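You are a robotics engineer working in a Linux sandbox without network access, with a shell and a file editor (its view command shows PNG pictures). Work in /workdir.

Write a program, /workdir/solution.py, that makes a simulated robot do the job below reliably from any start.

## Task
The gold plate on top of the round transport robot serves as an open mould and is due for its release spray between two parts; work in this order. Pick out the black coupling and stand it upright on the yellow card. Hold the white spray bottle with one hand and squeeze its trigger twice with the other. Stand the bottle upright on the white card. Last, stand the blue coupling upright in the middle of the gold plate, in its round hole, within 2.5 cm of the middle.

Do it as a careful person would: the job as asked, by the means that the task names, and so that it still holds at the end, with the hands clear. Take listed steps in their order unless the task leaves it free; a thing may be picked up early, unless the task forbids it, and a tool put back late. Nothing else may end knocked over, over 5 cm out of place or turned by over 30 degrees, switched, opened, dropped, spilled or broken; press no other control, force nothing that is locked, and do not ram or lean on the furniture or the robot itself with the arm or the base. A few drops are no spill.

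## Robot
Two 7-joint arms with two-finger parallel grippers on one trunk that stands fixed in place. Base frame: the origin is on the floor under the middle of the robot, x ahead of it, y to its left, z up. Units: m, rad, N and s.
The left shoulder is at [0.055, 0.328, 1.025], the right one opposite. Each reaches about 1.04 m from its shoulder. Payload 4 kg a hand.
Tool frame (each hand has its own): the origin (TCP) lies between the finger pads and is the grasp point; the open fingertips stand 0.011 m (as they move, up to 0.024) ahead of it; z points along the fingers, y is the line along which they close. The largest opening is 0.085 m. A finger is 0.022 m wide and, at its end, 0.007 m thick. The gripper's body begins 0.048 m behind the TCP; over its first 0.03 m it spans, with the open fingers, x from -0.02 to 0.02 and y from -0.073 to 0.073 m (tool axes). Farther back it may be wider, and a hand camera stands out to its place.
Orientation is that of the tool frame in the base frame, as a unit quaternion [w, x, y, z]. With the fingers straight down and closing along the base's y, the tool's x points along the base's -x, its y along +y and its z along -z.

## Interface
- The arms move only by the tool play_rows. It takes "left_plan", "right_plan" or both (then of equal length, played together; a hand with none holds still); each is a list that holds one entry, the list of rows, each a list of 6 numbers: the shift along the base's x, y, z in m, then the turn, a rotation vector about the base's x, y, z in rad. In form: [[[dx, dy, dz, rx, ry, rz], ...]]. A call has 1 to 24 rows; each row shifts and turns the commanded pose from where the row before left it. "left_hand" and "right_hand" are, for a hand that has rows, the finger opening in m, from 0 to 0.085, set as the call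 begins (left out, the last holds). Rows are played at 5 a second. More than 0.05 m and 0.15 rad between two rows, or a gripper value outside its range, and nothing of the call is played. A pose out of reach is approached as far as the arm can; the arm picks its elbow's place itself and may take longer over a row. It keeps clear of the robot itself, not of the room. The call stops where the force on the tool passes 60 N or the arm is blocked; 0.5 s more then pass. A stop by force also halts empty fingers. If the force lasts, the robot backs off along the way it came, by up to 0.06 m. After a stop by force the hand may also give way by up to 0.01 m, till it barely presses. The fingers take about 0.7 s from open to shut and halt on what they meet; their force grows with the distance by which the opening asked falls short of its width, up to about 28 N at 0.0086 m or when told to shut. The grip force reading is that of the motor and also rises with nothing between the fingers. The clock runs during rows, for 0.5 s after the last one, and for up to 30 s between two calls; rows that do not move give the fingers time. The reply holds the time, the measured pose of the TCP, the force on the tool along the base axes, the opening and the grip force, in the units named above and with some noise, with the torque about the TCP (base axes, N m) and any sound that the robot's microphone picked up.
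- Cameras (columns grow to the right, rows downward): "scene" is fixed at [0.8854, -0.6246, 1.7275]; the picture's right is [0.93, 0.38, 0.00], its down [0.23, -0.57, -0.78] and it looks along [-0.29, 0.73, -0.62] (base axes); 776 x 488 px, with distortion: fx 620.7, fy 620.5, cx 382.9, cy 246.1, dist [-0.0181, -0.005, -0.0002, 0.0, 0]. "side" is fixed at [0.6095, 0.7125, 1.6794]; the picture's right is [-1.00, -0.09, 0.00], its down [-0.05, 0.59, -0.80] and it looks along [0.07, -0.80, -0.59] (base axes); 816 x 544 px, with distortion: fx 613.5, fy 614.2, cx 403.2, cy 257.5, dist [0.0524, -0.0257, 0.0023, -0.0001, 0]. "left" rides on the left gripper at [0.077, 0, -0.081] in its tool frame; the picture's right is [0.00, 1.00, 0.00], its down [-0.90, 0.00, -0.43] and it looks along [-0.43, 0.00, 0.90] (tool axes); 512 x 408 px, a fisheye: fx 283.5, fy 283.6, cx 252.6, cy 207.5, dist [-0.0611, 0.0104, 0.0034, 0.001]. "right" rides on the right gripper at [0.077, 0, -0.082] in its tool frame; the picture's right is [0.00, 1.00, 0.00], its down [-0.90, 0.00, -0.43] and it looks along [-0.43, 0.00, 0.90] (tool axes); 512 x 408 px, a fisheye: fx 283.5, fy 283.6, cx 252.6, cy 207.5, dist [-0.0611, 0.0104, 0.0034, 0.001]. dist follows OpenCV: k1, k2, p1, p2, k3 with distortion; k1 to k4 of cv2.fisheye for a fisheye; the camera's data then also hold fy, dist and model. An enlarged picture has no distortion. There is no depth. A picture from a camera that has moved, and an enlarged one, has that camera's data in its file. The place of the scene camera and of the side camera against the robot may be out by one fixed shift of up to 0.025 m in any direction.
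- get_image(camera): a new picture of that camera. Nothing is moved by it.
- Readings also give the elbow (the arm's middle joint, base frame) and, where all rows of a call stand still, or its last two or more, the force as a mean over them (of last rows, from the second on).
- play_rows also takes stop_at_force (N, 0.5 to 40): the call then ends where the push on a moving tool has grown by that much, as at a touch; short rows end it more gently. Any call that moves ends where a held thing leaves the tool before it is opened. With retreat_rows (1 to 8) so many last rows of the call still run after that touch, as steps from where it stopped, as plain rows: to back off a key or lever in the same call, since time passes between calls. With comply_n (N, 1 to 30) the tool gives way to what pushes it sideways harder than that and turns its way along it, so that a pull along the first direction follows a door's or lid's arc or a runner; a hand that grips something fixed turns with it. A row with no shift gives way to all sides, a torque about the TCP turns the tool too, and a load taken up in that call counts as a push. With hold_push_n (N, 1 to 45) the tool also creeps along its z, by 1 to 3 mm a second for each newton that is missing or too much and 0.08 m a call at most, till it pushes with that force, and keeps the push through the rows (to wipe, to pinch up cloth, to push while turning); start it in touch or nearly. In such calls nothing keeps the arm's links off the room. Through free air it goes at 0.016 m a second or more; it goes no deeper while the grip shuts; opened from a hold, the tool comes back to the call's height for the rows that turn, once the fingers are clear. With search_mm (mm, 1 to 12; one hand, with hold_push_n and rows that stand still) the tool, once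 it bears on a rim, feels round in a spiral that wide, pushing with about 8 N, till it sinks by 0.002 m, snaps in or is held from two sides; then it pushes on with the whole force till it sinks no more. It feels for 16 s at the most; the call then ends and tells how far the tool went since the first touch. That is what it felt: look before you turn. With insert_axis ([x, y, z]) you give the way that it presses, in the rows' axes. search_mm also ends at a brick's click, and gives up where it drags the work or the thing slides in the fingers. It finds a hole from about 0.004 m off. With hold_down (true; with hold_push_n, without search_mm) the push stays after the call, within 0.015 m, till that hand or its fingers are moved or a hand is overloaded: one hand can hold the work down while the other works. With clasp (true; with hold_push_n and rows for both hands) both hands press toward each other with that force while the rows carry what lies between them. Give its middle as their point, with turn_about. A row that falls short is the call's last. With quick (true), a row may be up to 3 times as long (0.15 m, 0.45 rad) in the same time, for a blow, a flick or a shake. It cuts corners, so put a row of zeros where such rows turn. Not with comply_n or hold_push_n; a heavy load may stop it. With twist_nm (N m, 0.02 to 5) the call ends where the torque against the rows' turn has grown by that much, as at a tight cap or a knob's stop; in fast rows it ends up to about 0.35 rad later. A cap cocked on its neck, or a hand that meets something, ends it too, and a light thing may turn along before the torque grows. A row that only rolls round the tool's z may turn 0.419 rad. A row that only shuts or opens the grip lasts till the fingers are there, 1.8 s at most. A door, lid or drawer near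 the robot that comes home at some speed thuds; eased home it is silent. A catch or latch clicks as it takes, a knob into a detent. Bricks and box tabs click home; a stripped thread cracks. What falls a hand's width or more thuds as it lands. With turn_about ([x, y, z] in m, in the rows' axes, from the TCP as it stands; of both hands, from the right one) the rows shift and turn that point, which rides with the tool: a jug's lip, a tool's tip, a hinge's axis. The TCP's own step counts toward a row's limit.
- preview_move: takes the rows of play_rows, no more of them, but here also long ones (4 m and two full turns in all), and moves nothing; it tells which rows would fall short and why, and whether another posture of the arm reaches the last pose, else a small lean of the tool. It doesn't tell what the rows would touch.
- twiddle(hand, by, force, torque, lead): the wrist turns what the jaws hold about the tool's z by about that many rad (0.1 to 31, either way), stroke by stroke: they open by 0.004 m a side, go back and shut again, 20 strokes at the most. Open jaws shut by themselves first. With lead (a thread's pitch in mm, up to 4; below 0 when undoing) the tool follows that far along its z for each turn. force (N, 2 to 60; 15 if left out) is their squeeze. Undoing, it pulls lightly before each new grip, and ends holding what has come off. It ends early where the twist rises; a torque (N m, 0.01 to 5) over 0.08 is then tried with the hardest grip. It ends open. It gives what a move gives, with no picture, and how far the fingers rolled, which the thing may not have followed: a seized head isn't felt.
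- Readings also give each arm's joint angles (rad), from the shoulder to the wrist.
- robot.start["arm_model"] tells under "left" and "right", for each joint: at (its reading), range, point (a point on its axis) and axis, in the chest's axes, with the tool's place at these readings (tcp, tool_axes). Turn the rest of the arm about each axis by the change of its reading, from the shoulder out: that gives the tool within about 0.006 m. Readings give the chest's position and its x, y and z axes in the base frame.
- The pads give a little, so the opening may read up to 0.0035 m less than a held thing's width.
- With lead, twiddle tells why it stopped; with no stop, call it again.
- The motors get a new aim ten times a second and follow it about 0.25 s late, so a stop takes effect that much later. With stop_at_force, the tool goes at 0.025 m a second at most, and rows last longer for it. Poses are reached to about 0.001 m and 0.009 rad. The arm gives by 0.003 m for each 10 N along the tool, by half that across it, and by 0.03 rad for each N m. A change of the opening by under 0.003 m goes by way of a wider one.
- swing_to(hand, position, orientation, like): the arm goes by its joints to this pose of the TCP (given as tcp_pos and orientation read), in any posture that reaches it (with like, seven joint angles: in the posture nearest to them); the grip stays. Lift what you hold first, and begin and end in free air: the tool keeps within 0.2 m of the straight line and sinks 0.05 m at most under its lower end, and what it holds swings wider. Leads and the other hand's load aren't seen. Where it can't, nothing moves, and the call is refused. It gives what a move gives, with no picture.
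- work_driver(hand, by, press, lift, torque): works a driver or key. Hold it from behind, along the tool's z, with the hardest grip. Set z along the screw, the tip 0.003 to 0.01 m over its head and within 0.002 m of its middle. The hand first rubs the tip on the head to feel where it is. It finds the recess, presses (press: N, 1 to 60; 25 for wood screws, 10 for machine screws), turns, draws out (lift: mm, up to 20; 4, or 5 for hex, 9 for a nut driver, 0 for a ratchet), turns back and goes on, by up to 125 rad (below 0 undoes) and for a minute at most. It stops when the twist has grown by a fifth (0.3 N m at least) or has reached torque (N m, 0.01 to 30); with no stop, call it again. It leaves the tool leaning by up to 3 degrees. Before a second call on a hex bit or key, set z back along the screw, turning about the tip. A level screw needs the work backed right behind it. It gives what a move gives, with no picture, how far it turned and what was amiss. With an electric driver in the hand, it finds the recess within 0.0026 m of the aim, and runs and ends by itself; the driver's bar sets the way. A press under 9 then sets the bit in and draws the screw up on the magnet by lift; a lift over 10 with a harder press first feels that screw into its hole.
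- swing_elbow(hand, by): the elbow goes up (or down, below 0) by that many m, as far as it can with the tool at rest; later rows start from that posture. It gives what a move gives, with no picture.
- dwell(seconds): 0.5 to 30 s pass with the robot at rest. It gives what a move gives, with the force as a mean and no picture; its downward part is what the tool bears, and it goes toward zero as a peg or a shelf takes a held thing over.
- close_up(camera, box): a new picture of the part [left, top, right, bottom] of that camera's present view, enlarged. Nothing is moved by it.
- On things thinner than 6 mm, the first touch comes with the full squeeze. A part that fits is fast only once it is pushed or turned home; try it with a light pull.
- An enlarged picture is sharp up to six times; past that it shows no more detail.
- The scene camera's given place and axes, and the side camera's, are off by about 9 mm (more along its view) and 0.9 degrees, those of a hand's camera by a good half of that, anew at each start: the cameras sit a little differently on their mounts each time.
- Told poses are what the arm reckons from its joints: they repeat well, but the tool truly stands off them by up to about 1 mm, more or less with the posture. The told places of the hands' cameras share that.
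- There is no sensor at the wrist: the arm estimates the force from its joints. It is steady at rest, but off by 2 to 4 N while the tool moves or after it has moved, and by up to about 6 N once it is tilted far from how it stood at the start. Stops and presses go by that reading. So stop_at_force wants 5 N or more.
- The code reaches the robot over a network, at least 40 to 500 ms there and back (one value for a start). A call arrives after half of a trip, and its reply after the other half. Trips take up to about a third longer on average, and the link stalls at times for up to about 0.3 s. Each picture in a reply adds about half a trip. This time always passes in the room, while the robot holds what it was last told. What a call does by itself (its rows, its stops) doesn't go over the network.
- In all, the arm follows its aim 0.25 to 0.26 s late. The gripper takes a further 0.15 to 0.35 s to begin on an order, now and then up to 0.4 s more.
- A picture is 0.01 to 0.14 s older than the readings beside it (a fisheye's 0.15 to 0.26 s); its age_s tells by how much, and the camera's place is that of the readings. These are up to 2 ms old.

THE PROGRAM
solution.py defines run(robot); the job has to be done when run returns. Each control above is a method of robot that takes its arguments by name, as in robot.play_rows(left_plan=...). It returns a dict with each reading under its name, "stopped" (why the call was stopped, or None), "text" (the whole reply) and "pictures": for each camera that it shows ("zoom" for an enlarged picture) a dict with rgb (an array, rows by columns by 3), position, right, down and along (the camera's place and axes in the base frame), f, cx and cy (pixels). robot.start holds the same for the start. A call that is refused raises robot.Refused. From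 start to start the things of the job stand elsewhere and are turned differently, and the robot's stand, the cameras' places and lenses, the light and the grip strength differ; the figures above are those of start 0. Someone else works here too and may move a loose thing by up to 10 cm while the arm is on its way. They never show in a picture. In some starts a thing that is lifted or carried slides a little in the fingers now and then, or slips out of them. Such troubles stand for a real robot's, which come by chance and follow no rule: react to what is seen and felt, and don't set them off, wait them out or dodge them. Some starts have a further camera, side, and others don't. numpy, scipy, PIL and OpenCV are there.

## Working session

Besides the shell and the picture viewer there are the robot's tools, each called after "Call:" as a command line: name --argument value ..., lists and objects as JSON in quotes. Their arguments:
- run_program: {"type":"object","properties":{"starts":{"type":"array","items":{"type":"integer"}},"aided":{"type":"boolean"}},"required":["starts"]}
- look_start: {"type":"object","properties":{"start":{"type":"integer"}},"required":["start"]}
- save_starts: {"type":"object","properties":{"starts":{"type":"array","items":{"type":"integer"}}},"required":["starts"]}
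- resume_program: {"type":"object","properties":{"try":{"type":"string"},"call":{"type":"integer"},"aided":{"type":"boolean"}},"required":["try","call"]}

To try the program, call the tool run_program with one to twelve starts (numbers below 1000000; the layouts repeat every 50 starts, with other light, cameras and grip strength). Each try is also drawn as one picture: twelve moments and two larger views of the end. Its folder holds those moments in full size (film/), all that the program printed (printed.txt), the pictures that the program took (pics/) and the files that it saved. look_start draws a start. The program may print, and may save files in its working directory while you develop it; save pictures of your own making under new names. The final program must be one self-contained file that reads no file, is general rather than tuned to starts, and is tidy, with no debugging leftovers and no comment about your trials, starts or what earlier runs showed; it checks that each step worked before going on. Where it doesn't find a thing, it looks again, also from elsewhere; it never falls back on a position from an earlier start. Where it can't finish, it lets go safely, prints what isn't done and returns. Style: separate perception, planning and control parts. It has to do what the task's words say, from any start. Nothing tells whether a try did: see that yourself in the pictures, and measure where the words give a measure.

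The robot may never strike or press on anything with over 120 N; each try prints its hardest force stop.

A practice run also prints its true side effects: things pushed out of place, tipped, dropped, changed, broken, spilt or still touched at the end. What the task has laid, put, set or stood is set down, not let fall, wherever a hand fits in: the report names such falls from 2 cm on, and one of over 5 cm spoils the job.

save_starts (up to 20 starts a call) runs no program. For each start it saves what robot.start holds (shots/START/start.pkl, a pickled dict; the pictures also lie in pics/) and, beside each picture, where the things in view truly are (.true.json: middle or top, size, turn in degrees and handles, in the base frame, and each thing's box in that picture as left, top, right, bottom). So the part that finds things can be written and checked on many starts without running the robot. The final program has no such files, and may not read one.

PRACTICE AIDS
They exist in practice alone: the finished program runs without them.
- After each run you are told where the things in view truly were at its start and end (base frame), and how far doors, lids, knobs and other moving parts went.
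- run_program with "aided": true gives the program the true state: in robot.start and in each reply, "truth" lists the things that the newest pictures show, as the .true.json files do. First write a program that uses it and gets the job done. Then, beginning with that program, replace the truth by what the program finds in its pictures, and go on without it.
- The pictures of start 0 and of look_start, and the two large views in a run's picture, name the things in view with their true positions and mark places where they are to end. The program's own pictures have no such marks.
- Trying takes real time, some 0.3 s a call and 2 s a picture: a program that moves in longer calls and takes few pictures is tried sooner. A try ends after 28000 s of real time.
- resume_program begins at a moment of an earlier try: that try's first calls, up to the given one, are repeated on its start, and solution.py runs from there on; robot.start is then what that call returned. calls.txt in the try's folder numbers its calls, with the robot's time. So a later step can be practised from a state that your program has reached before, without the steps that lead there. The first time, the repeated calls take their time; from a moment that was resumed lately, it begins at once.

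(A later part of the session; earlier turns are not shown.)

```bash
cd /workdir && cat src/30_perception.py && cat dev/spy.py dev/few.py dev/build.py dev/base0.py
```

```text
# ======================================================================================
# Perception: models are matched to the colours in enlarged pictures of the hand cameras
# ======================================================================================

Match = namedtuple("Match", "pose score agreement seen")


def picture_pose(picture):
    """The camera's pose as a picture tells it: x right, y down, z along the view."""
    pose = rigid(picture["position"])
    axes = np.column_stack([picture["right"], picture["down"], picture["along"]])
    pose[:3, :3] = Rotation.from_matrix(axes).as_matrix()
    return pose


def pinhole(picture, points):
    """The pixels of points that are given in the camera's frame."""
    depth = np.maximum(points[..., 2:], 0.01)
    return points[..., :2] / depth * picture["f"] + (picture["cx"], picture["cy"])


def sample(image, pixels):
    return map_coordinates(image, [pixels[..., 1], pixels[..., 0]], order=1, mode="nearest")


def log_grey(picture, blur):
    return cv2.GaussianBlur(np.log(picture["rgb"].mean(axis=2) + 12), (0, 0), blur)


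def fit_mount(picture, told):
    """The camera's true pose in the tool frame, from a picture of the open gripper, or None."""
    points, along, light = gripper_edges()

    def pixels(where, error):
        return pinhole(picture, apply(invert(nudged(told, error[:3], error[3:])), where))

    grey, error = log_grey(picture, 1.5), np.zeros(6)
    for span, count in ((0.021, 29), (0.0015, 7)):
        shifts = error[:3] + np.array(list(product(np.linspace(-span, span, count), repeat=3)))
        lighter, darker = (sample(grey, pixels(points + side * light - shifts[:, None], np.zeros(6)))
                           for side in (0.0012, -0.0012))
        error[:3] = shifts[np.tanh((lighter - darker) / 0.4).mean(axis=1).argmax()]

    grey = np.exp(log_grey(picture, 0.8))
    for span in (4, 3, 2):
        at = pixels(points, error)
        normal = (pixels(points + 1e-4 * along, error) - at) @ np.array([[0, 1], [-1, 0]])
        normal /= np.linalg.norm(normal, axis=1, keepdims=True)
        normal *= np.sign(((pixels(points + 1e-4 * light, error) - at) * normal).sum(1))[:, None]
        steps = np.arange(-span, span + 0.01, 0.2)
        rise = np.stack([sample(grey, at + (step + 0.6) * normal)
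                         - sample(grey, at + (step - 0.6) * normal) for step in steps], axis=1)
        edge = steps[rise.argmax(axis=1)]
        sharp = (rise.max(axis=1) > 0.05 * sample(grey, at)) & (np.abs(edge) < span - 0.1)
        found = at + edge[:, None] * normal

        def misfit(trial):
            off = ((pixels(points, trial) - found) * normal).sum(axis=1) * sharp
            return np.r_[off / 0.4, trial[:3] / 0.005, trial[3:] / 0.006]

        result = least_squares(misfit, error, loss="soft_l1", x_scale=0.01)
        error = result.x
    if (sharp & (np.abs(result.fun[:-6]) < 2)).mean() < 0.6:
        return None
    return nudged(told, error[:3], error[3:])


def colour_maps(rgb, grey):
    """For each of COLOURS, how well each pixel suits it, from -1 to 1; grey is the top's colour."""
    def above(value, limit, width):
        return np.clip((value - limit) / width, -1, 1)

    def all_of(*maps):
        return np.minimum.reduce(maps)

    red, green, blue = cv2.split(cv2.GaussianBlur((rgb / grey).astype(np.float32), (0, 0), 0.7))
    value = np.maximum.reduce([red, green, blue]) + 0.02
    redness, yellowness = (red - green) / value, (green - blue) / value
    warmth = redness + yellowness
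    orange = all_of(above(redness, 0.28, 0.1), above(yellowness, 0.06, 0.08), above(value, 0.25, 0.1))
    yellow = all_of(above(yellowness, 0.38, 0.1), above(-redness, -0.3, 0.1), above(value, 0.85, 0.2))
    gold = all_of(above(yellowness, 0.14, 0.06), above(-redness, -0.3, 0.08), -yellow)
    white = all_of(above((red + green + blue) / 3, 1.15, 0.1), above(-np.abs(warmth), -0.22, 0.08))
    dark = above(-value, -0.64, 0.12)
    bluish = above(-warmth, 0.22, 0.1)
    maps = {"any": 0 * value, "orange": orange, "label": 0.25 * orange + 0.05,
            "plastic": -0.3 * np.maximum(orange, 0) + 0.02 * white,
            "yellow": yellow, "white": white, "gold": gold, "steel": -gold,
            "blue": np.maximum(bluish, np.minimum(dark, 0) - 0.1), "dark": all_of(dark, -bluish),
            "black": all_of(dark, above(-np.abs(warmth) * value, -0.085, 0.04))}
    return np.stack([maps[name] for name in COLOURS])


class View:
    """One enlarged picture, with its camera's true pose and the arms as they stood."""

    def __init__(self, side, picture, pose, arms):
        self.side, self.picture, self.pose, self.arms = side, picture, pose, arms
        self.to_camera = invert(pose)
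        self.size = np.array(picture["rgb"].shape[1::-1])
        self.colours = self.maps = self.open = None

    def pixels(self, points):
        return pinhole(self.picture, apply(self.to_camera, points))

    def inside(self, pixels):
        return ((pixels >= 0) & (pixels <= self.size - 1)).all(axis=-1)

    def distance(self, points):
        return np.linalg.norm(points - self.pose[:3, 3], axis=-1)

    def balance(self, top_centre, earlier):
        """Judge colours against the bare top; its colour is returned, for later pictures."""
        rgb, data = self.picture["rgb"], self.picture
        rows, columns = np.mgrid[0:self.size[1]:4, 0:self.size[0]:4].reshape(2, -1)
        rays = np.c_[columns - data["cx"], rows - data["cy"], np.full(rows.size, data["f"])]
        rays = rays @ self.pose[:3, :3].T
        ground = self.pose[:3, 3] + rays * (TOP_Z - self.pose[2, 3]) / np.minimum(rays[:, 2:], -1)
        on_top = np.linalg.norm(ground[:, :2] - top_centre, axis=1) < TOP_RADIUS - 0.01
        shades = rgb[rows[on_top], columns[on_top]].astype(float)
        grey = np.median(shades, axis=0) if earlier is None else earlier
        ratios = shades / grey
        level = ratios.mean(axis=1)
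        bare = (np.ptp(ratios, axis=1) < 0.1 * level) & (level > 0.65) & (level < 1.45)
        if bare.sum() > 400:
            typical = np.percentile(level[bare], 40)
            grey = np.median(shades[bare & (np.abs(level - typical) < 0.12)], axis=0)
        self.colours = colour_maps(rgb, grey)
        backdrop = on_top.reshape(rgb[::4, ::4, 0].shape).astype(np.float32)
        self.colours[[COLOURS.index("black"), COLOURS.index("dark")]] *= cv2.resize(backdrop, self.size)
        return grey

    def cover(self, bodies):
        """A mask of the pixels that these convex bodies cover."""
        mask = np.zeros(self.size[::-1], np.uint8)
        for points in bodies:
            if apply(self.to_camera, points)[:, 2].min() > 0.02:
                cv2.fillConvexPoly(mask, cv2.convexHull(self.pixels(points).astype(np.int32)), 1)
        return cv2.dilate(mask, np.ones((5, 5), np.uint8))

    def prepare(self, bodies, gold, point=None):
        """Leave out of matching what these bodies cover, and the arms (nearer than the point).

        Black takes on the tint of what is round it, so any dark shade passes for it, except
        in front of the gold bodies, whose shadows are just as dark.
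        """
        hidden = self.cover(bodies)
        nearer_than = np.inf if point is None else self.distance(point)
        local = apply(self.to_camera, self.arms[:, :3])
        for centre, radius, pixel in zip(local, self.arms[:, 3], pinhole(self.picture, local)):
            if centre[2] > 1.6 * radius + 0.015 and np.linalg.norm(centre) < nearer_than:
                size = self.picture["f"] * (radius + 0.002) * np.linalg.norm(centre) / centre[2] ** 2
                cv2.circle(hidden, (int(pixel[0]), int(pixel[1])), int(size), 1, -1)
        self.open = 1 - hidden
        self.maps = self.colours * self.open
        np.copyto(self.maps[COLOURS.index("black")], self.maps[COLOURS.index("dark")],
                  where=self.cover(gold) == 0)

    def paint(self, shape, pose):
        """The thing's colour numbers as this view would show them, and where in the picture."""
        to_camera = self.to_camera @ pose
        eye = invert(to_camera)[:3, 3]
        pixels = pinhole(self.picture, apply(to_camera, shape.points))
        low = np.clip(pixels.min(axis=0), 0, self.size - 1).astype(int)
        high = np.clip(pixels.max(axis=0) + 2, low + 1, self.size).astype(int)
        canvas = np.zeros((high - low)[::-1], np.uint8)
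        for part in shape.far_to_near(eye):
            facing = [decal for decal in part.decals if (eye - decal.points[0]) @ decal.normal > 0]
            for piece in [part] + facing:
                outline = (pinhole(self.picture, apply(to_camera, piece.points)) - low) * 16
                cv2.fillConvexPoly(canvas, cv2.convexHull(outline.astype(np.int32)), piece.colour,
                                   shift=4)
        return canvas, np.s_[low[1]:high[1], low[0]:high[0]]

    def evidence(self, shape, pose):
        """For the thing at this pose: the whole support, that of its key colour, and the area
        of that colour in open view. All are areas at the thing, weighted by nearness."""
        canvas, window = self.paint(shape, pose)
        suits = np.take_along_axis(self.maps[(slice(None), *window)], canvas[None], axis=0)[0]
        key = canvas == shape.key
        distance = self.distance(apply(pose, shape.centre))
        weight = (distance / self.picture["f"]) ** 2 * min(0.3 / distance, 1.5)
        return weight * np.array([suits.sum(), suits[key].sum(), self.open[window][key].sum()])


def judge(shape, pose, views):
    score, key, area = sum(view.evidence(shape, pose) for view in views)
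    return Match(pose, score, key / max(area, 1e-9), area)


def refine(shape, views, place, steps, rounds=2, stiffness=0):
    """The best match near place(0); place turns parameters, of the sizes in steps, into a pose.

    The stiffness is the share of the support that a step away from place(0) has to gain.
    """
    def cost(x):
        match = judge(shape, place(x * steps), views)
        return stiffness * match.seen * (x @ x) - match.score

    steps, best = np.array(steps), np.zeros(len(steps))
    for scale in 0.4 ** np.arange(rounds):
        simplex = best + scale * np.vstack([np.zeros(len(steps)), np.eye(len(steps))])
        best = minimize(cost, best, method="Nelder-Mead",
                        options={"initial_simplex": simplex, "xatol": 0.08 * scale,
                                 "fatol": np.inf, "maxfev": 35 * len(steps)}).x
    return judge(shape, place(best * steps), views)


def is_round(shape, pose):
    """Whether turning the thing about the vertical changes nothing."""
    return shape.period == 0 and abs(pose[2, 2]) > 0.99


def refine_resting(shape, views, pose, rounds=2):
    """The best match for a thing that may only slide and turn on what it rests on."""
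    if is_round(shape, pose):
        return refine(shape, views, lambda x: nudged(pose, (*x, 0)), (0.005, 0.005), rounds)
    pivot = rigid(apply(pose, shape.centre))
    return refine(shape, views, lambda x: pivot @ rigid((x[0], x[1], 0), (0, 0, x[2]))
                  @ invert(pivot) @ pose, (0.007, 0.007, 0.15), rounds)


def best_of(matches):
    return max(matches, key=lambda match: match.score)


def search(shape, views, places, rest=np.eye(4)):
    """The best match for a thing that rests in this way at any of these places, turned any way."""
    count = 1 if is_round(shape, rest) else round((shape.period or 2 * np.pi) / (15 * DEG))
    turns = [rigid(turn=(0, 0, 15 * DEG * k)) @ rest for k in range(count)]
    support = np.zeros((count, len(places)))
    for view in views:
        blur = 0.003 * view.picture["f"] / view.distance(places.mean(axis=0))
        suits = cv2.GaussianBlur(view.maps[shape.key], (0, 0), blur)
        for k, turn in enumerate(turns):
            pixels = view.pixels(places[:, None] + apply(turn, shape.probes))
            support[k] += (sample(suits, pixels) * view.inside(pixels)).mean(axis=1)
    matches = []
    for _ in range(40):
        k, index = np.unravel_index(support.argmax(), support.shape)
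        matches.append(judge(shape, nudged(turns[k], places[index]), views))
        near = np.linalg.norm(places - places[index], axis=1) < 0.2 * shape.radius
        support[np.ix_(np.arange(k - 1, k + 2) % count, near)] = -np.inf
    matches.sort(key=lambda match: -match.score)
    return best_of(refine_resting(shape, views, match.pose, rounds=1) for match in matches[:4])


def search_slanted(shape, views, middle):
    """The best match for a round thing at any slant, with its middle near this point."""
    def refine_free(pose, rounds):
        pivot = pose @ rigid(shape.centre)
        return refine(shape, views, lambda x: nudged(pivot, x[:3]) @ rigid(turn=(*x[3:], 0))
                      @ rigid(-shape.centre), (0.005, 0.005, 0.005, 0.25, 0.25), rounds)

    matches = [judge(shape, rigid(middle, (0, 0, yaw * DEG)) @ rigid(turn=(0, slant * DEG, 0))
                     @ rigid(-shape.centre), views)
               for slant, yaw in product((25, 55, 85), range(0, 360, 30))]
    matches.sort(key=lambda match: -match.score)
    pose = best_of(refine_free(match.pose, 1) for match in matches[:4]).pose
    reverse = pose @ rigid(2 * shape.centre, (np.pi, 0, 0))
    return best_of(refine_free(start, 2) for start in (pose, reverse))


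def refine_held(shape, views, tool, in_hand):
    """The best match for a thing between the pads, which may have slid and turned there."""
    if shape.period == 0:
        return refine(shape, views, lambda x: tool @ rigid((x[0], 0, x[1]), (0, x[2], 0)) @ in_hand,
                      (0.002, 0.002, 0.2), stiffness=0.015)
    return refine(shape, views, lambda x: tool @ rigid((x[0], 0, x[1]), x[2:]) @ in_hand,
                  (0.003, 0.003, 0.06, 0.05, 0.05), stiffness=0.003)


def trigger_angle(views, bottle):
    """How far the trigger of the bottle at this pose is pulled."""
    def support(angle):
        pose = bottle @ rigid(TRIGGER_PIVOT, (0, angle, 0)) @ rigid(-TRIGGER_PIVOT)
        return judge(TRIGGER, pose, views).score

    return max(np.arange(-4, 26) * DEG, key=support)


def find_top(views):
    """The middle of the round top, from the step from its grey to its black rim, or None."""
    rim = oval(1, 0, count=72)
    greys = [log_grey(view.picture, 1.0) for view in views]
    centre = np.array([0.7, 0.0])
    for radius, step in ((0.3, 0.005), (0.008, 0.002)):
        places = disc_grid(centre, radius, step)
        places = np.c_[places, np.full(len(places), TOP_Z)][:, None]
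        contrast = 0
        for view, grey in zip(views, greys):
            inner, outer = (sample(grey, view.pixels(places + rim * (TOP_RADIUS + side)))
                            for side in (-0.006, 0.003))
            contrast = contrast + np.tanh((inner - outer) / 0.3).mean(axis=1) / len(views)
        centre = places[contrast.argmax(), 0, :2]
    return centre if contrast.max() > 0.3 else None
# ---- development add-on ----
import pickle as _pk, time as _tm, traceback as _tb
_L=open('log.txt','w');_S=dict(truth=None,job=None,n=0,looks=[])
def _log(*a): print(f"[{_S['job'].arms.reading['time']:6.1f}]",*a,file=_L,flush=True)
def _tp(t):
    y=t['yaw']*DEG;p=rigid([*t['centre'][:2],t['foot_top_z'][0]],(0,0,y))
    return p@rigid((.0096,0,0)) if t['name']=='large tool plate' else p
def _err(name,pose):
    T=_S['truth']
    if not T: return ''
    key={PLATE:'large tool plate',YELLOW:'index card',WHITE:'index card'}.get(name,name)
    c=[t for t in T if t['name']==key]
    if not c: return ''
    t=min(c,key=lambda t:np.linalg.norm(np.array(t['centre'])-pose[:3,3]))
    if name in COUPLINGS:
        e=(apply(pose,(0,0,.0275))-t['centre'])*1e3;return f"e{e[0]:+.0f},{e[1]:+.0f},{e[2]:+.0f} lean{lean(pose)/DEG:.0f}/{t['tilt']}"
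    if name==BOTTLE:
        g=[t for t in T if t['name']=='spray bottle trigger']
        if not g: return ''
        e=(apply(pose,TRIGGER_PIVOT)-g[0]['pivot'])*1e3;return f"e{e[0]:+.0f},{e[1]:+.0f},{e[2]:+.0f} ax{angle_between(pose[:3,1],np.array(g[0]['axis']))/DEG:.0f} lean{lean(pose)/DEG:.0f}/{t['tilt']} trig{g[0]['now']}"
    q=_tp(t);e=(pose-q)[:3,3]*1e3;per=SHAPES[name].period;a=(bearing(pose[:3,0])-bearing(q[:3,0])+per/2)%per-per/2
    return f"e{e[0]:+.0f},{e[1]:+.0f},{a/DEG:+.0f}"
def _pic(s,side,box):
    r=s.robot.close_up(camera=side,box=box);_S['n']+=1
    if r.get('truth'): _S['truth']=list({t['name']+str(np.round(t['centre'],2) if 'card' in t['name'] else ''):t for t in (_S['truth'] or [])+r['truth']}.values())
    p=r['pictures']['zoom'];p['n']=_S['n'];return p
Eyes.picture=_pic
def _wrap(cls,name,before=None,after=None):
    f=getattr(cls,name)
    def g(*a,**k):
        if before: before(*a,**k)
        t=_tm.process_time()
        try: r=f(*a,**k)
        except Setback as e:
            if not getattr(e,'_l',0): e._l=1;_log('!! SETBACK in',name,e)
            raise
        if after: after(r,_tm.process_time()-t,*a,**k)
        return r
    setattr(cls,name,g)
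def _keep(kind):
    def k(s,*a):
        views=a[-1];_S['looks'].append(dict(kind=kind,arg=a[0] if len(a)>1 else None,views=[(v.side,{k:x for k,x in v.picture.items() if k!='rgb'},v.pose,v.arms) for v in views],resting=dict(s.resting),held=dict(s.held),missing=set(s.missing),top=s.top,greys=dict(s.greys),reading={k:v for k,v in s.arms.reading.items() if k.startswith(('left_','right_'))},truth=_S['truth']))
    return k
def _upd(r,dt,s,views):
    _log(f"look#{len(_S['looks'])-1} pics{[v.picture['n'] for v in views]} {dt:.1f}s missing{sorted(s.missing)}")
    for n,p in s.poses().items():
        s.attend(views,n);m=judge(SHAPES[n],p,views);print(f"      {n:15s}{'H' if n in s.held else ' '} {p[:3,3].round(3)} a{m.agreement:.2f} seen{m.seen*1e4:.0f} {_err(n,p)}",file=_L,flush=True)
    _S['truth']=None
_wrap(Scene,'update',_keep('update'),_upd)
_wrap(Scene,'examine',_keep('examine'),lambda r,dt,s,n,v:_log(f"examine {n} {s.resting[n][:3,3].round(3)} axis{s.resting[n][:3,2].round(2)} {dt:.1f}s"))
def _trg(r,dt,s,v):
    _log(f"trigger {r/DEG:.0f} pics{[x.picture['n'] for x in v]} grip{(invert(s.held[BOTTLE][1])[:3,3]*1e3).round(1)} clicks{s.arms.clicks} {_err(BOTTLE,s.poses()[BOTTLE])} F{s.arms.force(OTHER[s.holder(BOTTLE)])@s.poses()[BOTTLE][:3,0]:.1f}");_S['truth']=None
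_wrap(Scene,'trigger_angle',_keep('trigger'),_trg)
def _d(st):
    if not st: return '-'
    z=st.tool[:3,2];return f"{st.hold.side} {st.tool[:3,3].round(3)} h{bearing(z)/DEG:.0f} dip{-np.arcsin(z[2])/DEG:.0f} x{st.tool[2,0]:.1f} grip{(st.hold.grip[:3,3]*1e3).round(0)} c{st.cost:.1f}"
_wrap(Planner,'pick',None,lambda r,dt,s,n,p:_log('pick',n,_d(r[0]),'| park',_d(r[1]),f'{dt:.1f}s'))
_wrap(Planner,'route',None,lambda r,dt,s,side,end,anyhow=False:_log('route',side,[p[:3,3].round(2).tolist() for p in r],f'{dt:.1f}s'))
def _rd(side):
    a=_S['job'].arms;return f"{a.tool(side)[:3,3].round(3)} gap{a.gap(side)} f{a.reading[side+'_gripper_force']} F{a.reading[side+'_force']} q{np.round(a.reading[side+'_joint angles'],1)} stop:{a.reading['stopped']}"
_wrap(Arms,'grip',None,lambda r,dt,s,side,o:_log('grip',side,o,_rd(side)))
_wrap(Arms,'go',None,lambda r,dt,s,side,t,p,**k:_log('  at',side,_rd(side)))
_wrap(Arms,'lower',None,lambda r,dt,s,side,t:_log(f'lower {r*1e3:.1f}',_rd(side)))
_wrap(Arms,'reachable_legs',None,lambda r,dt,s,side,way:r<len(way) and _log('!! preview short',r,len(way)))
_wrap(Arms,'swing_to_hub',None,lambda r,dt,s,side:_log('hub',side,_rd(side)))
_wrap(Eyes,'calibrate',None,lambda r,dt,s,side:dt>.05 and _log('calibrate',side,side in s.corrections))
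for _n in ('grasp','set_down','fetch','place','spray','locate','recover','check_loads','squeeze','put_aside'): _wrap(Job,_n)
def run(robot):
    job=_S['job']=Job(robot);t=_tm.process_time()
    try: undone=job.work()
    except Exception: _log(_tb.format_exc());raise
    finally: _pk.dump(_S['looks'],open('looks.pkl','wb'))
    print('undone',undone,'regrasps',job.regrasps,'clicks',job.arms.clicks,'pics',_S['n'],f'cpu{_tm.process_time()-t:.0f}')
Job.ATTEMPTS=3
import glob,sys
parts=[open(f).read().strip('\n') for f in sorted(glob.glob('/workdir/src/*.py'))]
src='\n\n\n'.join(parts)+'\n'
open('/workdir/dev/clean.py','w').write(src)
for extra in sys.argv[1:]: src+='\n\n'+open('/workdir/dev/'+extra+'.py').read()
open('/workdir/solution.py','w').write(src)
compile(src,'solution.py','exec');print(len(src.splitlines()),'lines')
import pickle, numpy as np, cv2
from scipy.spatial.transform import Rotation as Rot
np.set_printoptions(precision=4,suppress=True,linewidth=200)
def unit(v): v=np.asarray(v,float); return v/np.linalg.norm(v)
def rotv(v): return Rot.from_rotvec(v).as_matrix()
def logr(R): return Rot.from_matrix(R).as_rotvec()
def tool_axes(az,dip,roll=0.):
    z=np.array([np.cos(az)*np.cos(dip),np.sin(az)*np.cos(dip),-np.sin(dip)])
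    y=np.array([np.sin(az),-np.cos(az),0.])
    return np.column_stack([np.cross(y,z),y,z])@rotv([0,0,roll])
class Kin:
    def __init__(s,m,chest):
        s.at=np.array(m['at']);s.P=np.array(m['point'])+chest;s.A=np.array([unit(a) for a in m['axis']])
        s.tcp=np.array(m['tcp'])+chest;s.R=np.array(m['tool_axes']).T;s.lo,s.hi=np.array(m['range']).T
    def fk(s,q):
        Q=Rot.from_rotvec(s.A*(q-s.at)[:,None]).as_matrix();R=np.eye(3);t=np.zeros(3);P=np.zeros((7,3));A=np.zeros((7,3))
        for i in range(7):
            P[i]=R@s.P[i]+t;A[i]=R@s.A[i];t=t+R@(s.P[i]-Q[i]@s.P[i]);R=R@Q[i]
        return R@s.tcp+t,R@s.R,P,A
    def ik(s,p,R,q=None):
        rest=np.array([0,.3,0,1.4,0,.3,0.]); q=rest.copy() if q is None else np.array(q,float)
        for it in range(80):
            x,Q,P,A=s.fk(q);e=np.r_[p-x,.3*logr(R@Q.T)]
            J=np.vstack([np.cross(A,x-P).T,.3*A.T]);Ji=J.T@np.linalg.inv(J@J.T+1e-3*np.eye(6))
            d=Ji@e
            if it<50: d+=.2*(np.eye(7)-np.linalg.pinv(J)@J)@((rest-q)*[.5,0,1,0,.2,0,.2])
            elif np.linalg.norm(e)<3e-4: break
            q=np.clip(q+d*min(1,.4/np.abs(d).max()),s.lo+.05,s.hi-.05)
        return q,np.linalg.norm(e)
class Bot:
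    def __init__(s,robot):
        s.r=robot;s.last=robot.start;s.kin={h:Kin(robot.start['arm_model'][h],np.array(robot.start['chest position'])) for h in('left','right')} if 'arm_model' in robot.start else None
        s.shots=[];s.truth={}
        s.upd(robot.start)
    def upd(s,r):
        if 'left_tcp_pos' in r: s.last=r
        for t in r.get('truth',[]): s.truth[t['name']]=t
        return r
    def pose(s,h):
        w,x,y,z=s.last[h+'_orientation'];return np.array(s.last[h+'_tcp_pos']),Rot.from_quat([x,y,z,w]).as_matrix()
    def rep(s,h,tag=''):
        l=s.last;print(tag,h,'t',l['time'],'stop',l['stopped'],l[h+'_tcp_pos'],'F',l[h+'_force'],'T',l[h+'_ft_torque'],'gap',l[h+'_finger_gap'],l[h+'_gripper_force'],'q',l[h+'_joint angles'])
    def swing(s,h,p,R):
        q,e=s.kin[h].ik(np.array(p),R);x,y,z,w=Rot.from_matrix(R).as_quat()
        s.upd(s.r.swing_to(hand=h,position=list(map(float,p)),orientation=[w,x,y,z],like=q.tolist()));print('like',q,e);s.rep(h,'swing')
    def move(s,h,p,R=None,gap=None,step=.03,turn=.1,**kw):
        p0,R0=s.pose(h);R=R0 if R is None else R;d=np.array(p)-p0;w=logr(R@R0.T)
        n=int(max(1,np.ceil(np.linalg.norm(d)/step),np.ceil(np.linalg.norm(w)/turn)))
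        rows=[(np.r_[d,w]/n).tolist()]*n
        if gap is not None: kw[h+'_hand']=gap
        for i in range(0,n,24):
            s.upd(s.r.play_rows(**{h+'_plan':[rows[i:i+24]]},**kw))
            if s.last['stopped']: break
        p1,R1=s.pose(h);s.rep(h,'move err %.4f %.3f'%(np.linalg.norm(p1-p),np.linalg.norm(logr(R@R1.T))))
    def grip(s,h,gap,n=1):
        s.upd(s.r.play_rows(**{h+'_plan':[[[0.]*6]*n],h+'_hand':gap}));s.rep(h,'grip')
    def shot(s,cam,tag,box=None):
        r=s.upd(s.r.get_image(camera=cam) if box is None else s.r.close_up(camera=cam,box=box))
        p=list(r['pictures'].values())[0]
        s.shots.append(dict(tag=tag,cam=cam,pic=p,pose={h:s.pose(h) for h in('left','right')},gap={h:s.last[h+'_finger_gap'] for h in('left','right')},truth=r.get('truth'),box=box));return p
    def save(s): pickle.dump(s.shots,open('shots.pkl','wb'))
def look_pose(cam,target,roll=0):
    d=np.array(target)-cam;az=np.arctan2(d[1],d[0]);dip=np.arctan2(-d[2],np.hypot(d[0],d[1]))
    R=tool_axes(az,dip-np.radians(15),roll);return np.array(cam)-R@[.077,0,-.081],R
```

```bash
cd /workdir && cat dev/mock.py; ls runs; ls runs/015_start0; grep -n "" runs/015_start0/log.txt | sed -n 1,400p | cut -c1-230 | tail -n 70
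```

```text
"""kinematic mock: tests the flow and the planner on true layouts"""
import sys,json,time,pickle,io,contextlib
exec(open('/workdir/dev/clean.py').read())
def truth_pose(t):
    y=t['yaw']*DEG;p=rigid([*t['centre'][:2],t['foot_top_z'][0]],(0,0,y))
    if t['name']=='spray bottle': return p@rigid((.003,0,0),(0,0,np.pi))
    if t['name']=='large tool plate': return p@rigid((.0096,0,0))
    return p
def truths(T):
    g=lambda n,i=0:truth_pose([t for t in T if t['name']==n][i])
    return {BOTTLE:g('spray bottle'),PLATE:g('large tool plate'),BLUE:g(BLUE),BLACK:g(BLACK),YELLOW:g('index card'),WHITE:g('index card',1)}
class Mock:
    class Refused(Exception): pass
    def __init__(s):
        s.T={h:HUBS[h].copy() for h in SIDES};s.g={h:.085 for h in SIDES};s.start=s.rd();s.rows=0
    def rd(s):
        r=dict(stopped=None,text='')
        for h in SIDES:
            x,y,z,w=Rotation.from_matrix(s.T[h][:3,:3]).as_quat()
            r.update({h+'_tcp_pos':s.T[h][:3,3].copy(),h+'_orientation':[w,x,y,z],h+'_finger_gap':s.g[h],h+'_force':[0,0,0],h+'_elbow':postures(h,s.T[h][None])[0][0],h+'_joint angles':HUB_JOINTS})
        return r
    def play_rows(s,**k):
        for h in SIDES:
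            for r in k.get(h+'_plan',[[]])[0]: s.T[h]=nudged(s.T[h],r[:3],r[3:]);s.rows+=1
            if h+'_hand' in k: s.g[h]=k[h+'_hand'] or .03
        return s.rd()
    def dwell(s,**k): return s.rd()
    swing_elbow=dwell
    def swing_to(s,hand,**k): s.T[hand]=HUBS[hand].copy();return s.rd()
    def preview_move(s,**k): return {}
Eyes.calibrate=lambda *a:None;Eyes.views=lambda *a:[];Scene.examine=lambda *a:None;Scene.trigger_angle=lambda s,v:20*DEG if next(flip) else 0;Scene.update=lambda *a:None
import itertools
def desc(st):
    z=st.tool[:3,2];return f"{st.hold.side[0]}{bearing(z)/DEG:.0f}/{-np.arcsin(z[2])/DEG:.0f}{'' if st.tool[2,0]>-.1 else 'u'}({st.cost:.1f})"
log=[]
_ci=Job.close_in
def ci(s,name,pick): log.append('\n   '*0+name[:3]+':'+desc(pick));_ci(s,name,pick)
Job.close_in=ci
_as=Job.attempt_stance
def att(s,st,mv):
    s.last=st;_as(s,st,mv)
Job.attempt_stance=att
_lv=Scene.leave
def lv(s,name,pose): log.append('>'+desc(J.last));_lv(s,name,pose)
Scene.leave=lv
_aq=Job.aim_and_squeeze
def aq(s):
    _aq(s);st=s.last;t=s.scene.resting[PLATE][:3,3]+(0,0,.028)-apply(st.pose,NOZZLE);log.append(f'aim{desc(st)} d{np.linalg.norm(t):.2f} miss{angle_between(t,st.pose[:3,0])/DEG:.0f}')
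Job.aim_and_squeeze=aq
def trial(k,change=None):
    global J,flip
    flip=itertools.cycle([0,1,0,1,0]);log.clear()
    TR=truths(json.load(open(f'/workdir/shots/{k}/pics/000_scene.true.json'))['things'])
    if change: change(TR)
    R=Mock();J=Job(R);J.scene.resting=TR;J.scene.missing=set();J.scene.top=np.array(TOPS.get(k,(np.mean([p[0,3] for p in TR.values()])+.05,0.)));J.ATTEMPTS=2
    t=time.time();u=J.work();print(k,f'{time.time()-t:.0f}s rows{R.rows}',' '.join(log),u or '',flush=True)
TOPS={}
if __name__=='__main__':
    for k in map(int,sys.argv[1:]): trial(k)
003_start8
004_start8
005_start22
005_start38
005_start8
006_start0
006_start1
006_start10
006_start11
006_start13
006_start2
006_start3
006_start4
006_start5
006_start6
006_start7
006_start9
007_start23
008_start27
009_start27
010_start27
011_start27
012_start127
012_start177
012_start77
013_start0
014_start0
015_start0
015_start1
015_start2
015_start5
calls.txt
film
film.png
log.txt
looks.pkl
pics
printed.txt
solution.py
96:      yellow card      [0.483 0.151 1.04 ] a-1.00 seen0 e+3,+1,-1
97:      white card       [ 0.572 -0.173  1.04 ] a0.72 seen46 e+2,-0,-1
98:      black coupling   [0.483 0.152 1.04 ] a0.00 seen0 e+2,+1,-2 lean0/0
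99:      spray bottle   H [ 0.769 -0.17   1.06 ] a0.72 seen112 e+1,-1,-0 ax5 lean3/6 trig-0.0
100:[ 118.9] route left [[0.77, -0.16, 1.26]] 0.0s
101:[ 122.7]   at left [ 0.766 -0.154  1.264] gap0.0297 f27.8 F[2.2, 0.2, -5.7] q[ 1.2  0.8  1.   1.1 -2.6 -0.   2. ] stop:None
102:[ 125.7] lower 0.0 [ 0.765 -0.156  1.239] gap0.0297 f27.8 F[3.2, 2.0, -3.1] q[ 1.2  0.8  1.1  1.2 -2.6  0.   1.9] stop:stopped in row 11 (left hand): the force on the tool changed by as much as was asked; the commanded pose no
103:[ 127.0] grip left 0.043 [ 0.765 -0.155  1.239] gap0.0429 f0.0 F[1.1, 0.8, 0.7] q[ 1.2  0.8  1.1  1.2 -2.6  0.   1.9] stop:None
104:[ 129.8]   at left [ 0.69  -0.131  1.245] gap0.0429 f0.3 F[0.4, 1.3, 4.2] q[ 1.5  0.8  1.3  1.5 -2.6  0.2  1.9] stop:None
105:[ 129.8] route left [[0.35, 0.34, 1.43]] 0.1s
106:[ 135.7]   at left [0.35  0.34  1.428] gap0.0429 f0.1 F[2.4, 0.7, 0.9] q[ 1.7 -0.8  0.2  1.2 -2.3 -1.8  2.8] stop:None
107:[ 146.7] hub left [0.35 0.34 1.43] gap0.0429 f0.1 F[3.9, 0.9, 1.5] q[-0.1 -0.3  0.5  1.2 -0.8  1.7  0.9] stop:None
108:[ 147.9] look#10 pics[23, 24, 25, 26] 2.1s missing['spray bottle']
109:      gold plate       [0.765 0.096 1.04 ] a0.72 seen140 e+1,-1,+1
110:      blue coupling    [0.553 0.033 1.054] a0.70 seen17 e-1,-1,-0 lean90/85
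111:      yellow card      [0.48  0.149 1.04 ] a0.79 seen71 e+0,-1,+0
112:      white card       [ 0.572 -0.173  1.04 ] a0.73 seen84 e+2,-0,-1
113:      black coupling   [0.481 0.15  1.04 ] a0.69 seen17 e+0,-1,-2 lean0/0
114:      spray bottle     [ 0.77  -0.157  1.04 ] a-0.99 seen66 e+517,-833,+1263 ax91 lean0/91 trig-0.0
115:[ 147.9] route left [[0.45, 0.08, 1.38]] 0.0s
116:[ 154.1]   at left [0.45 0.08 1.38] gap0.0429 f0.1 F[2.0, 0.7, 2.7] q[-0.9 -0.3 -1.1  1.2 -0.1  1.2 -0.2] stop:None
117:[ 155.2] look#11 pics[27, 28] 0.8s missing['spray bottle']
118:      gold plate       [0.765 0.096 1.04 ] a0.75 seen148 e+1,-1,+1
119:      blue coupling    [0.553 0.033 1.054] a0.70 seen19 e-1,-1,-0 lean90/85
120:      yellow card      [0.481 0.151 1.04 ] a0.86 seen69 e+1,+1,-0
121:      white card       [ 0.571 -0.174  1.04 ] a0.79 seen112 e+1,-1,-0
122:      black coupling   [0.483 0.152 1.04 ] a0.70 seen11 e+2,+1,-2 lean0/0
123:      spray bottle     [ 0.77  -0.157  1.04 ] a-0.99 seen46 e+517,-833,+1263 ax91 lean0/91 trig-0.0
124:[ 155.2] route left [[0.35, 0.34, 1.43]] 0.0s
125:[ 159.3]   at left [0.349 0.339 1.43 ] gap0.0429 f0.0 F[2.1, 0.1, 0.2] q[-0.1 -0.3  0.5  1.2 -0.8  1.7  0.9] stop:None
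126:[ 159.3] hub left [0.349 0.339 1.43 ] gap0.0429 f0.0 F[2.1, 0.1, 0.2] q[-0.1 -0.3  0.5  1.2 -0.8  1.7  0.9] stop:None
127:[ 159.3] route right [[0.45, -0.08, 1.38]] 0.0s
128:[ 162.1]   at right [ 0.451 -0.08   1.38 ] gap0.0431 f0.0 F[2.5, -0.7, 0.9] q[-0.9 -0.3 -1.1  1.2 -0.1  1.2 -0.2] stop:None
129:[ 163.3] look#12 pics[29, 30] 0.8s missing['spray bottle']
130:      gold plate       [0.765 0.096 1.04 ] a0.75 seen140 e+1,-1,+1
131:      blue coupling    [0.553 0.033 1.054] a0.72 seen9 e-1,-1,-0 lean90/85
132:      yellow card      [0.481 0.151 1.04 ] a0.85 seen97 e+1,+1,-0
133:      white card       [ 0.571 -0.176  1.04 ] a0.73 seen70 e+1,-3,-1
134:      black coupling   [0.482 0.15  1.04 ] a0.73 seen19 e+1,-1,-2 lean0/0
135:      spray bottle     [ 0.77  -0.157  1.04 ] a-1.00 seen41 e+517,-833,+1263 ax91 lean0/91 trig-0.0
136:[ 163.3] route right [[0.35, -0.34, 1.43]] 0.0s
137:[ 167.6]   at right [ 0.35 -0.34  1.43] gap0.0431 f0.0 F[1.8, -1.0, -1.1] q[-0.1 -0.3  0.5  1.2 -0.8  1.7  0.9] stop:None
138:[ 167.6] hub right [ 0.35 -0.34  1.43] gap0.0431 f0.0 F[1.8, -1.0, -1.1] q[-0.1 -0.3  0.5  1.2 -0.8  1.7  0.9] stop:None
139:[ 167.6] route left [[0.58, 0.28, 1.36]] 0.0s
140:[ 169.9]   at left [0.58 0.28 1.36] gap0.0429 f0.1 F[1.7, 1.5, 0.1] q[-0.1  0.4  0.5  0.8 -1.2  1.8  1.2] stop:None
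141:[ 171.1] look#13 pics[31, 32] 0.8s missing['spray bottle']
142:      gold plate       [0.764 0.095 1.04 ] a0.72 seen155 e-0,-1,+0
143:      blue coupling    [0.553 0.035 1.054] a0.70 seen19 e-2,-0,-0 lean90/85
144:      yellow card      [0.481 0.151 1.04 ] a0.82 seen48 e+1,+1,-0
145:      white card       [ 0.571 -0.176  1.04 ] a0.74 seen92 e+1,-3,-1
146:      black coupling   [0.48  0.151 1.04 ] a0.75 seen15 e-1,-0,-2 lean0/0
147:      spray bottle     [ 0.77  -0.157  1.04 ] a-0.95 seen33 e+517,-833,+1263 ax91 lean0/91 trig-0.0
148:[ 171.1] route left [[0.35, 0.34, 1.43]] 0.0s
149:[ 175.6]   at left [0.351 0.34  1.43 ] gap0.0429 f0.0 F[2.2, 1.6, 1.1] q[-0.1 -0.3  0.5  1.2 -0.7  1.7  0.9] stop:None
150:[ 175.6] hub left [0.351 0.34  1.43 ] gap0.0429 f0.0 F[2.2, 1.6, 1.1] q[-0.1 -0.3  0.5  1.2 -0.7  1.7  0.9] stop:None
151:[ 175.6] route right [[0.58, -0.28, 1.36]] 0.0s
152:[ 178.1]   at right [ 0.58  -0.281  1.359] gap0.0431 f0.0 F[1.9, -1.0, -0.8] q[-0.1  0.4  0.5  0.8 -1.2  1.8  1.2] stop:None
153:[ 179.3] look#14 pics[33, 34] 0.9s missing['spray bottle']
154:      gold plate       [0.764 0.095 1.04 ] a0.77 seen146 e-0,-1,+0
155:      blue coupling    [0.553 0.035 1.054] a0.70 seen20 e-2,-0,-0 lean90/85
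156:      yellow card      [0.481 0.151 1.04 ] a0.82 seen75 e+1,+1,-0
157:      white card       [ 0.57  -0.174  1.04 ] a0.75 seen82 e+0,-1,-0
158:      black coupling   [0.48  0.151 1.04 ] a0.70 seen19 e-1,-0,-2 lean0/0
159:      spray bottle     [ 0.77  -0.157  1.04 ] a-1.00 seen44 e+517,-833,+1263 ax91 lean0/91 trig-0.0
160:[ 179.3] route right [[0.35, -0.34, 1.43]] 0.0s
161:[ 183.1]   at right [ 0.35 -0.34  1.43] gap0.0431 f0.0 F[2.4, -1.0, -0.3] q[-0.1 -0.3  0.5  1.2 -0.7  1.7  0.9] stop:None
162:[ 183.1] hub right [ 0.35 -0.34  1.43] gap0.0431 f0.0 F[2.4, -1.0, -0.3] q[-0.1 -0.3  0.5  1.2 -0.7  1.7  0.9] stop:None
163:[ 183.1] !! SETBACK in locate the spray bottle can't be found
164:[ 183.1] hub left [0.351 0.34  1.43 ] gap0.0429 f0.1 F[3.4, 0.4, 0.3] q[-0.1 -0.3  0.5  1.2 -0.7  1.7  0.9] stop:None
165:[ 183.1] hub right [ 0.35 -0.34  1.43] gap0.0431 f0.0 F[2.4, -1.0, -0.3] q[-0.1 -0.3  0.5  1.2 -0.7  1.7  0.9] stop:None
```

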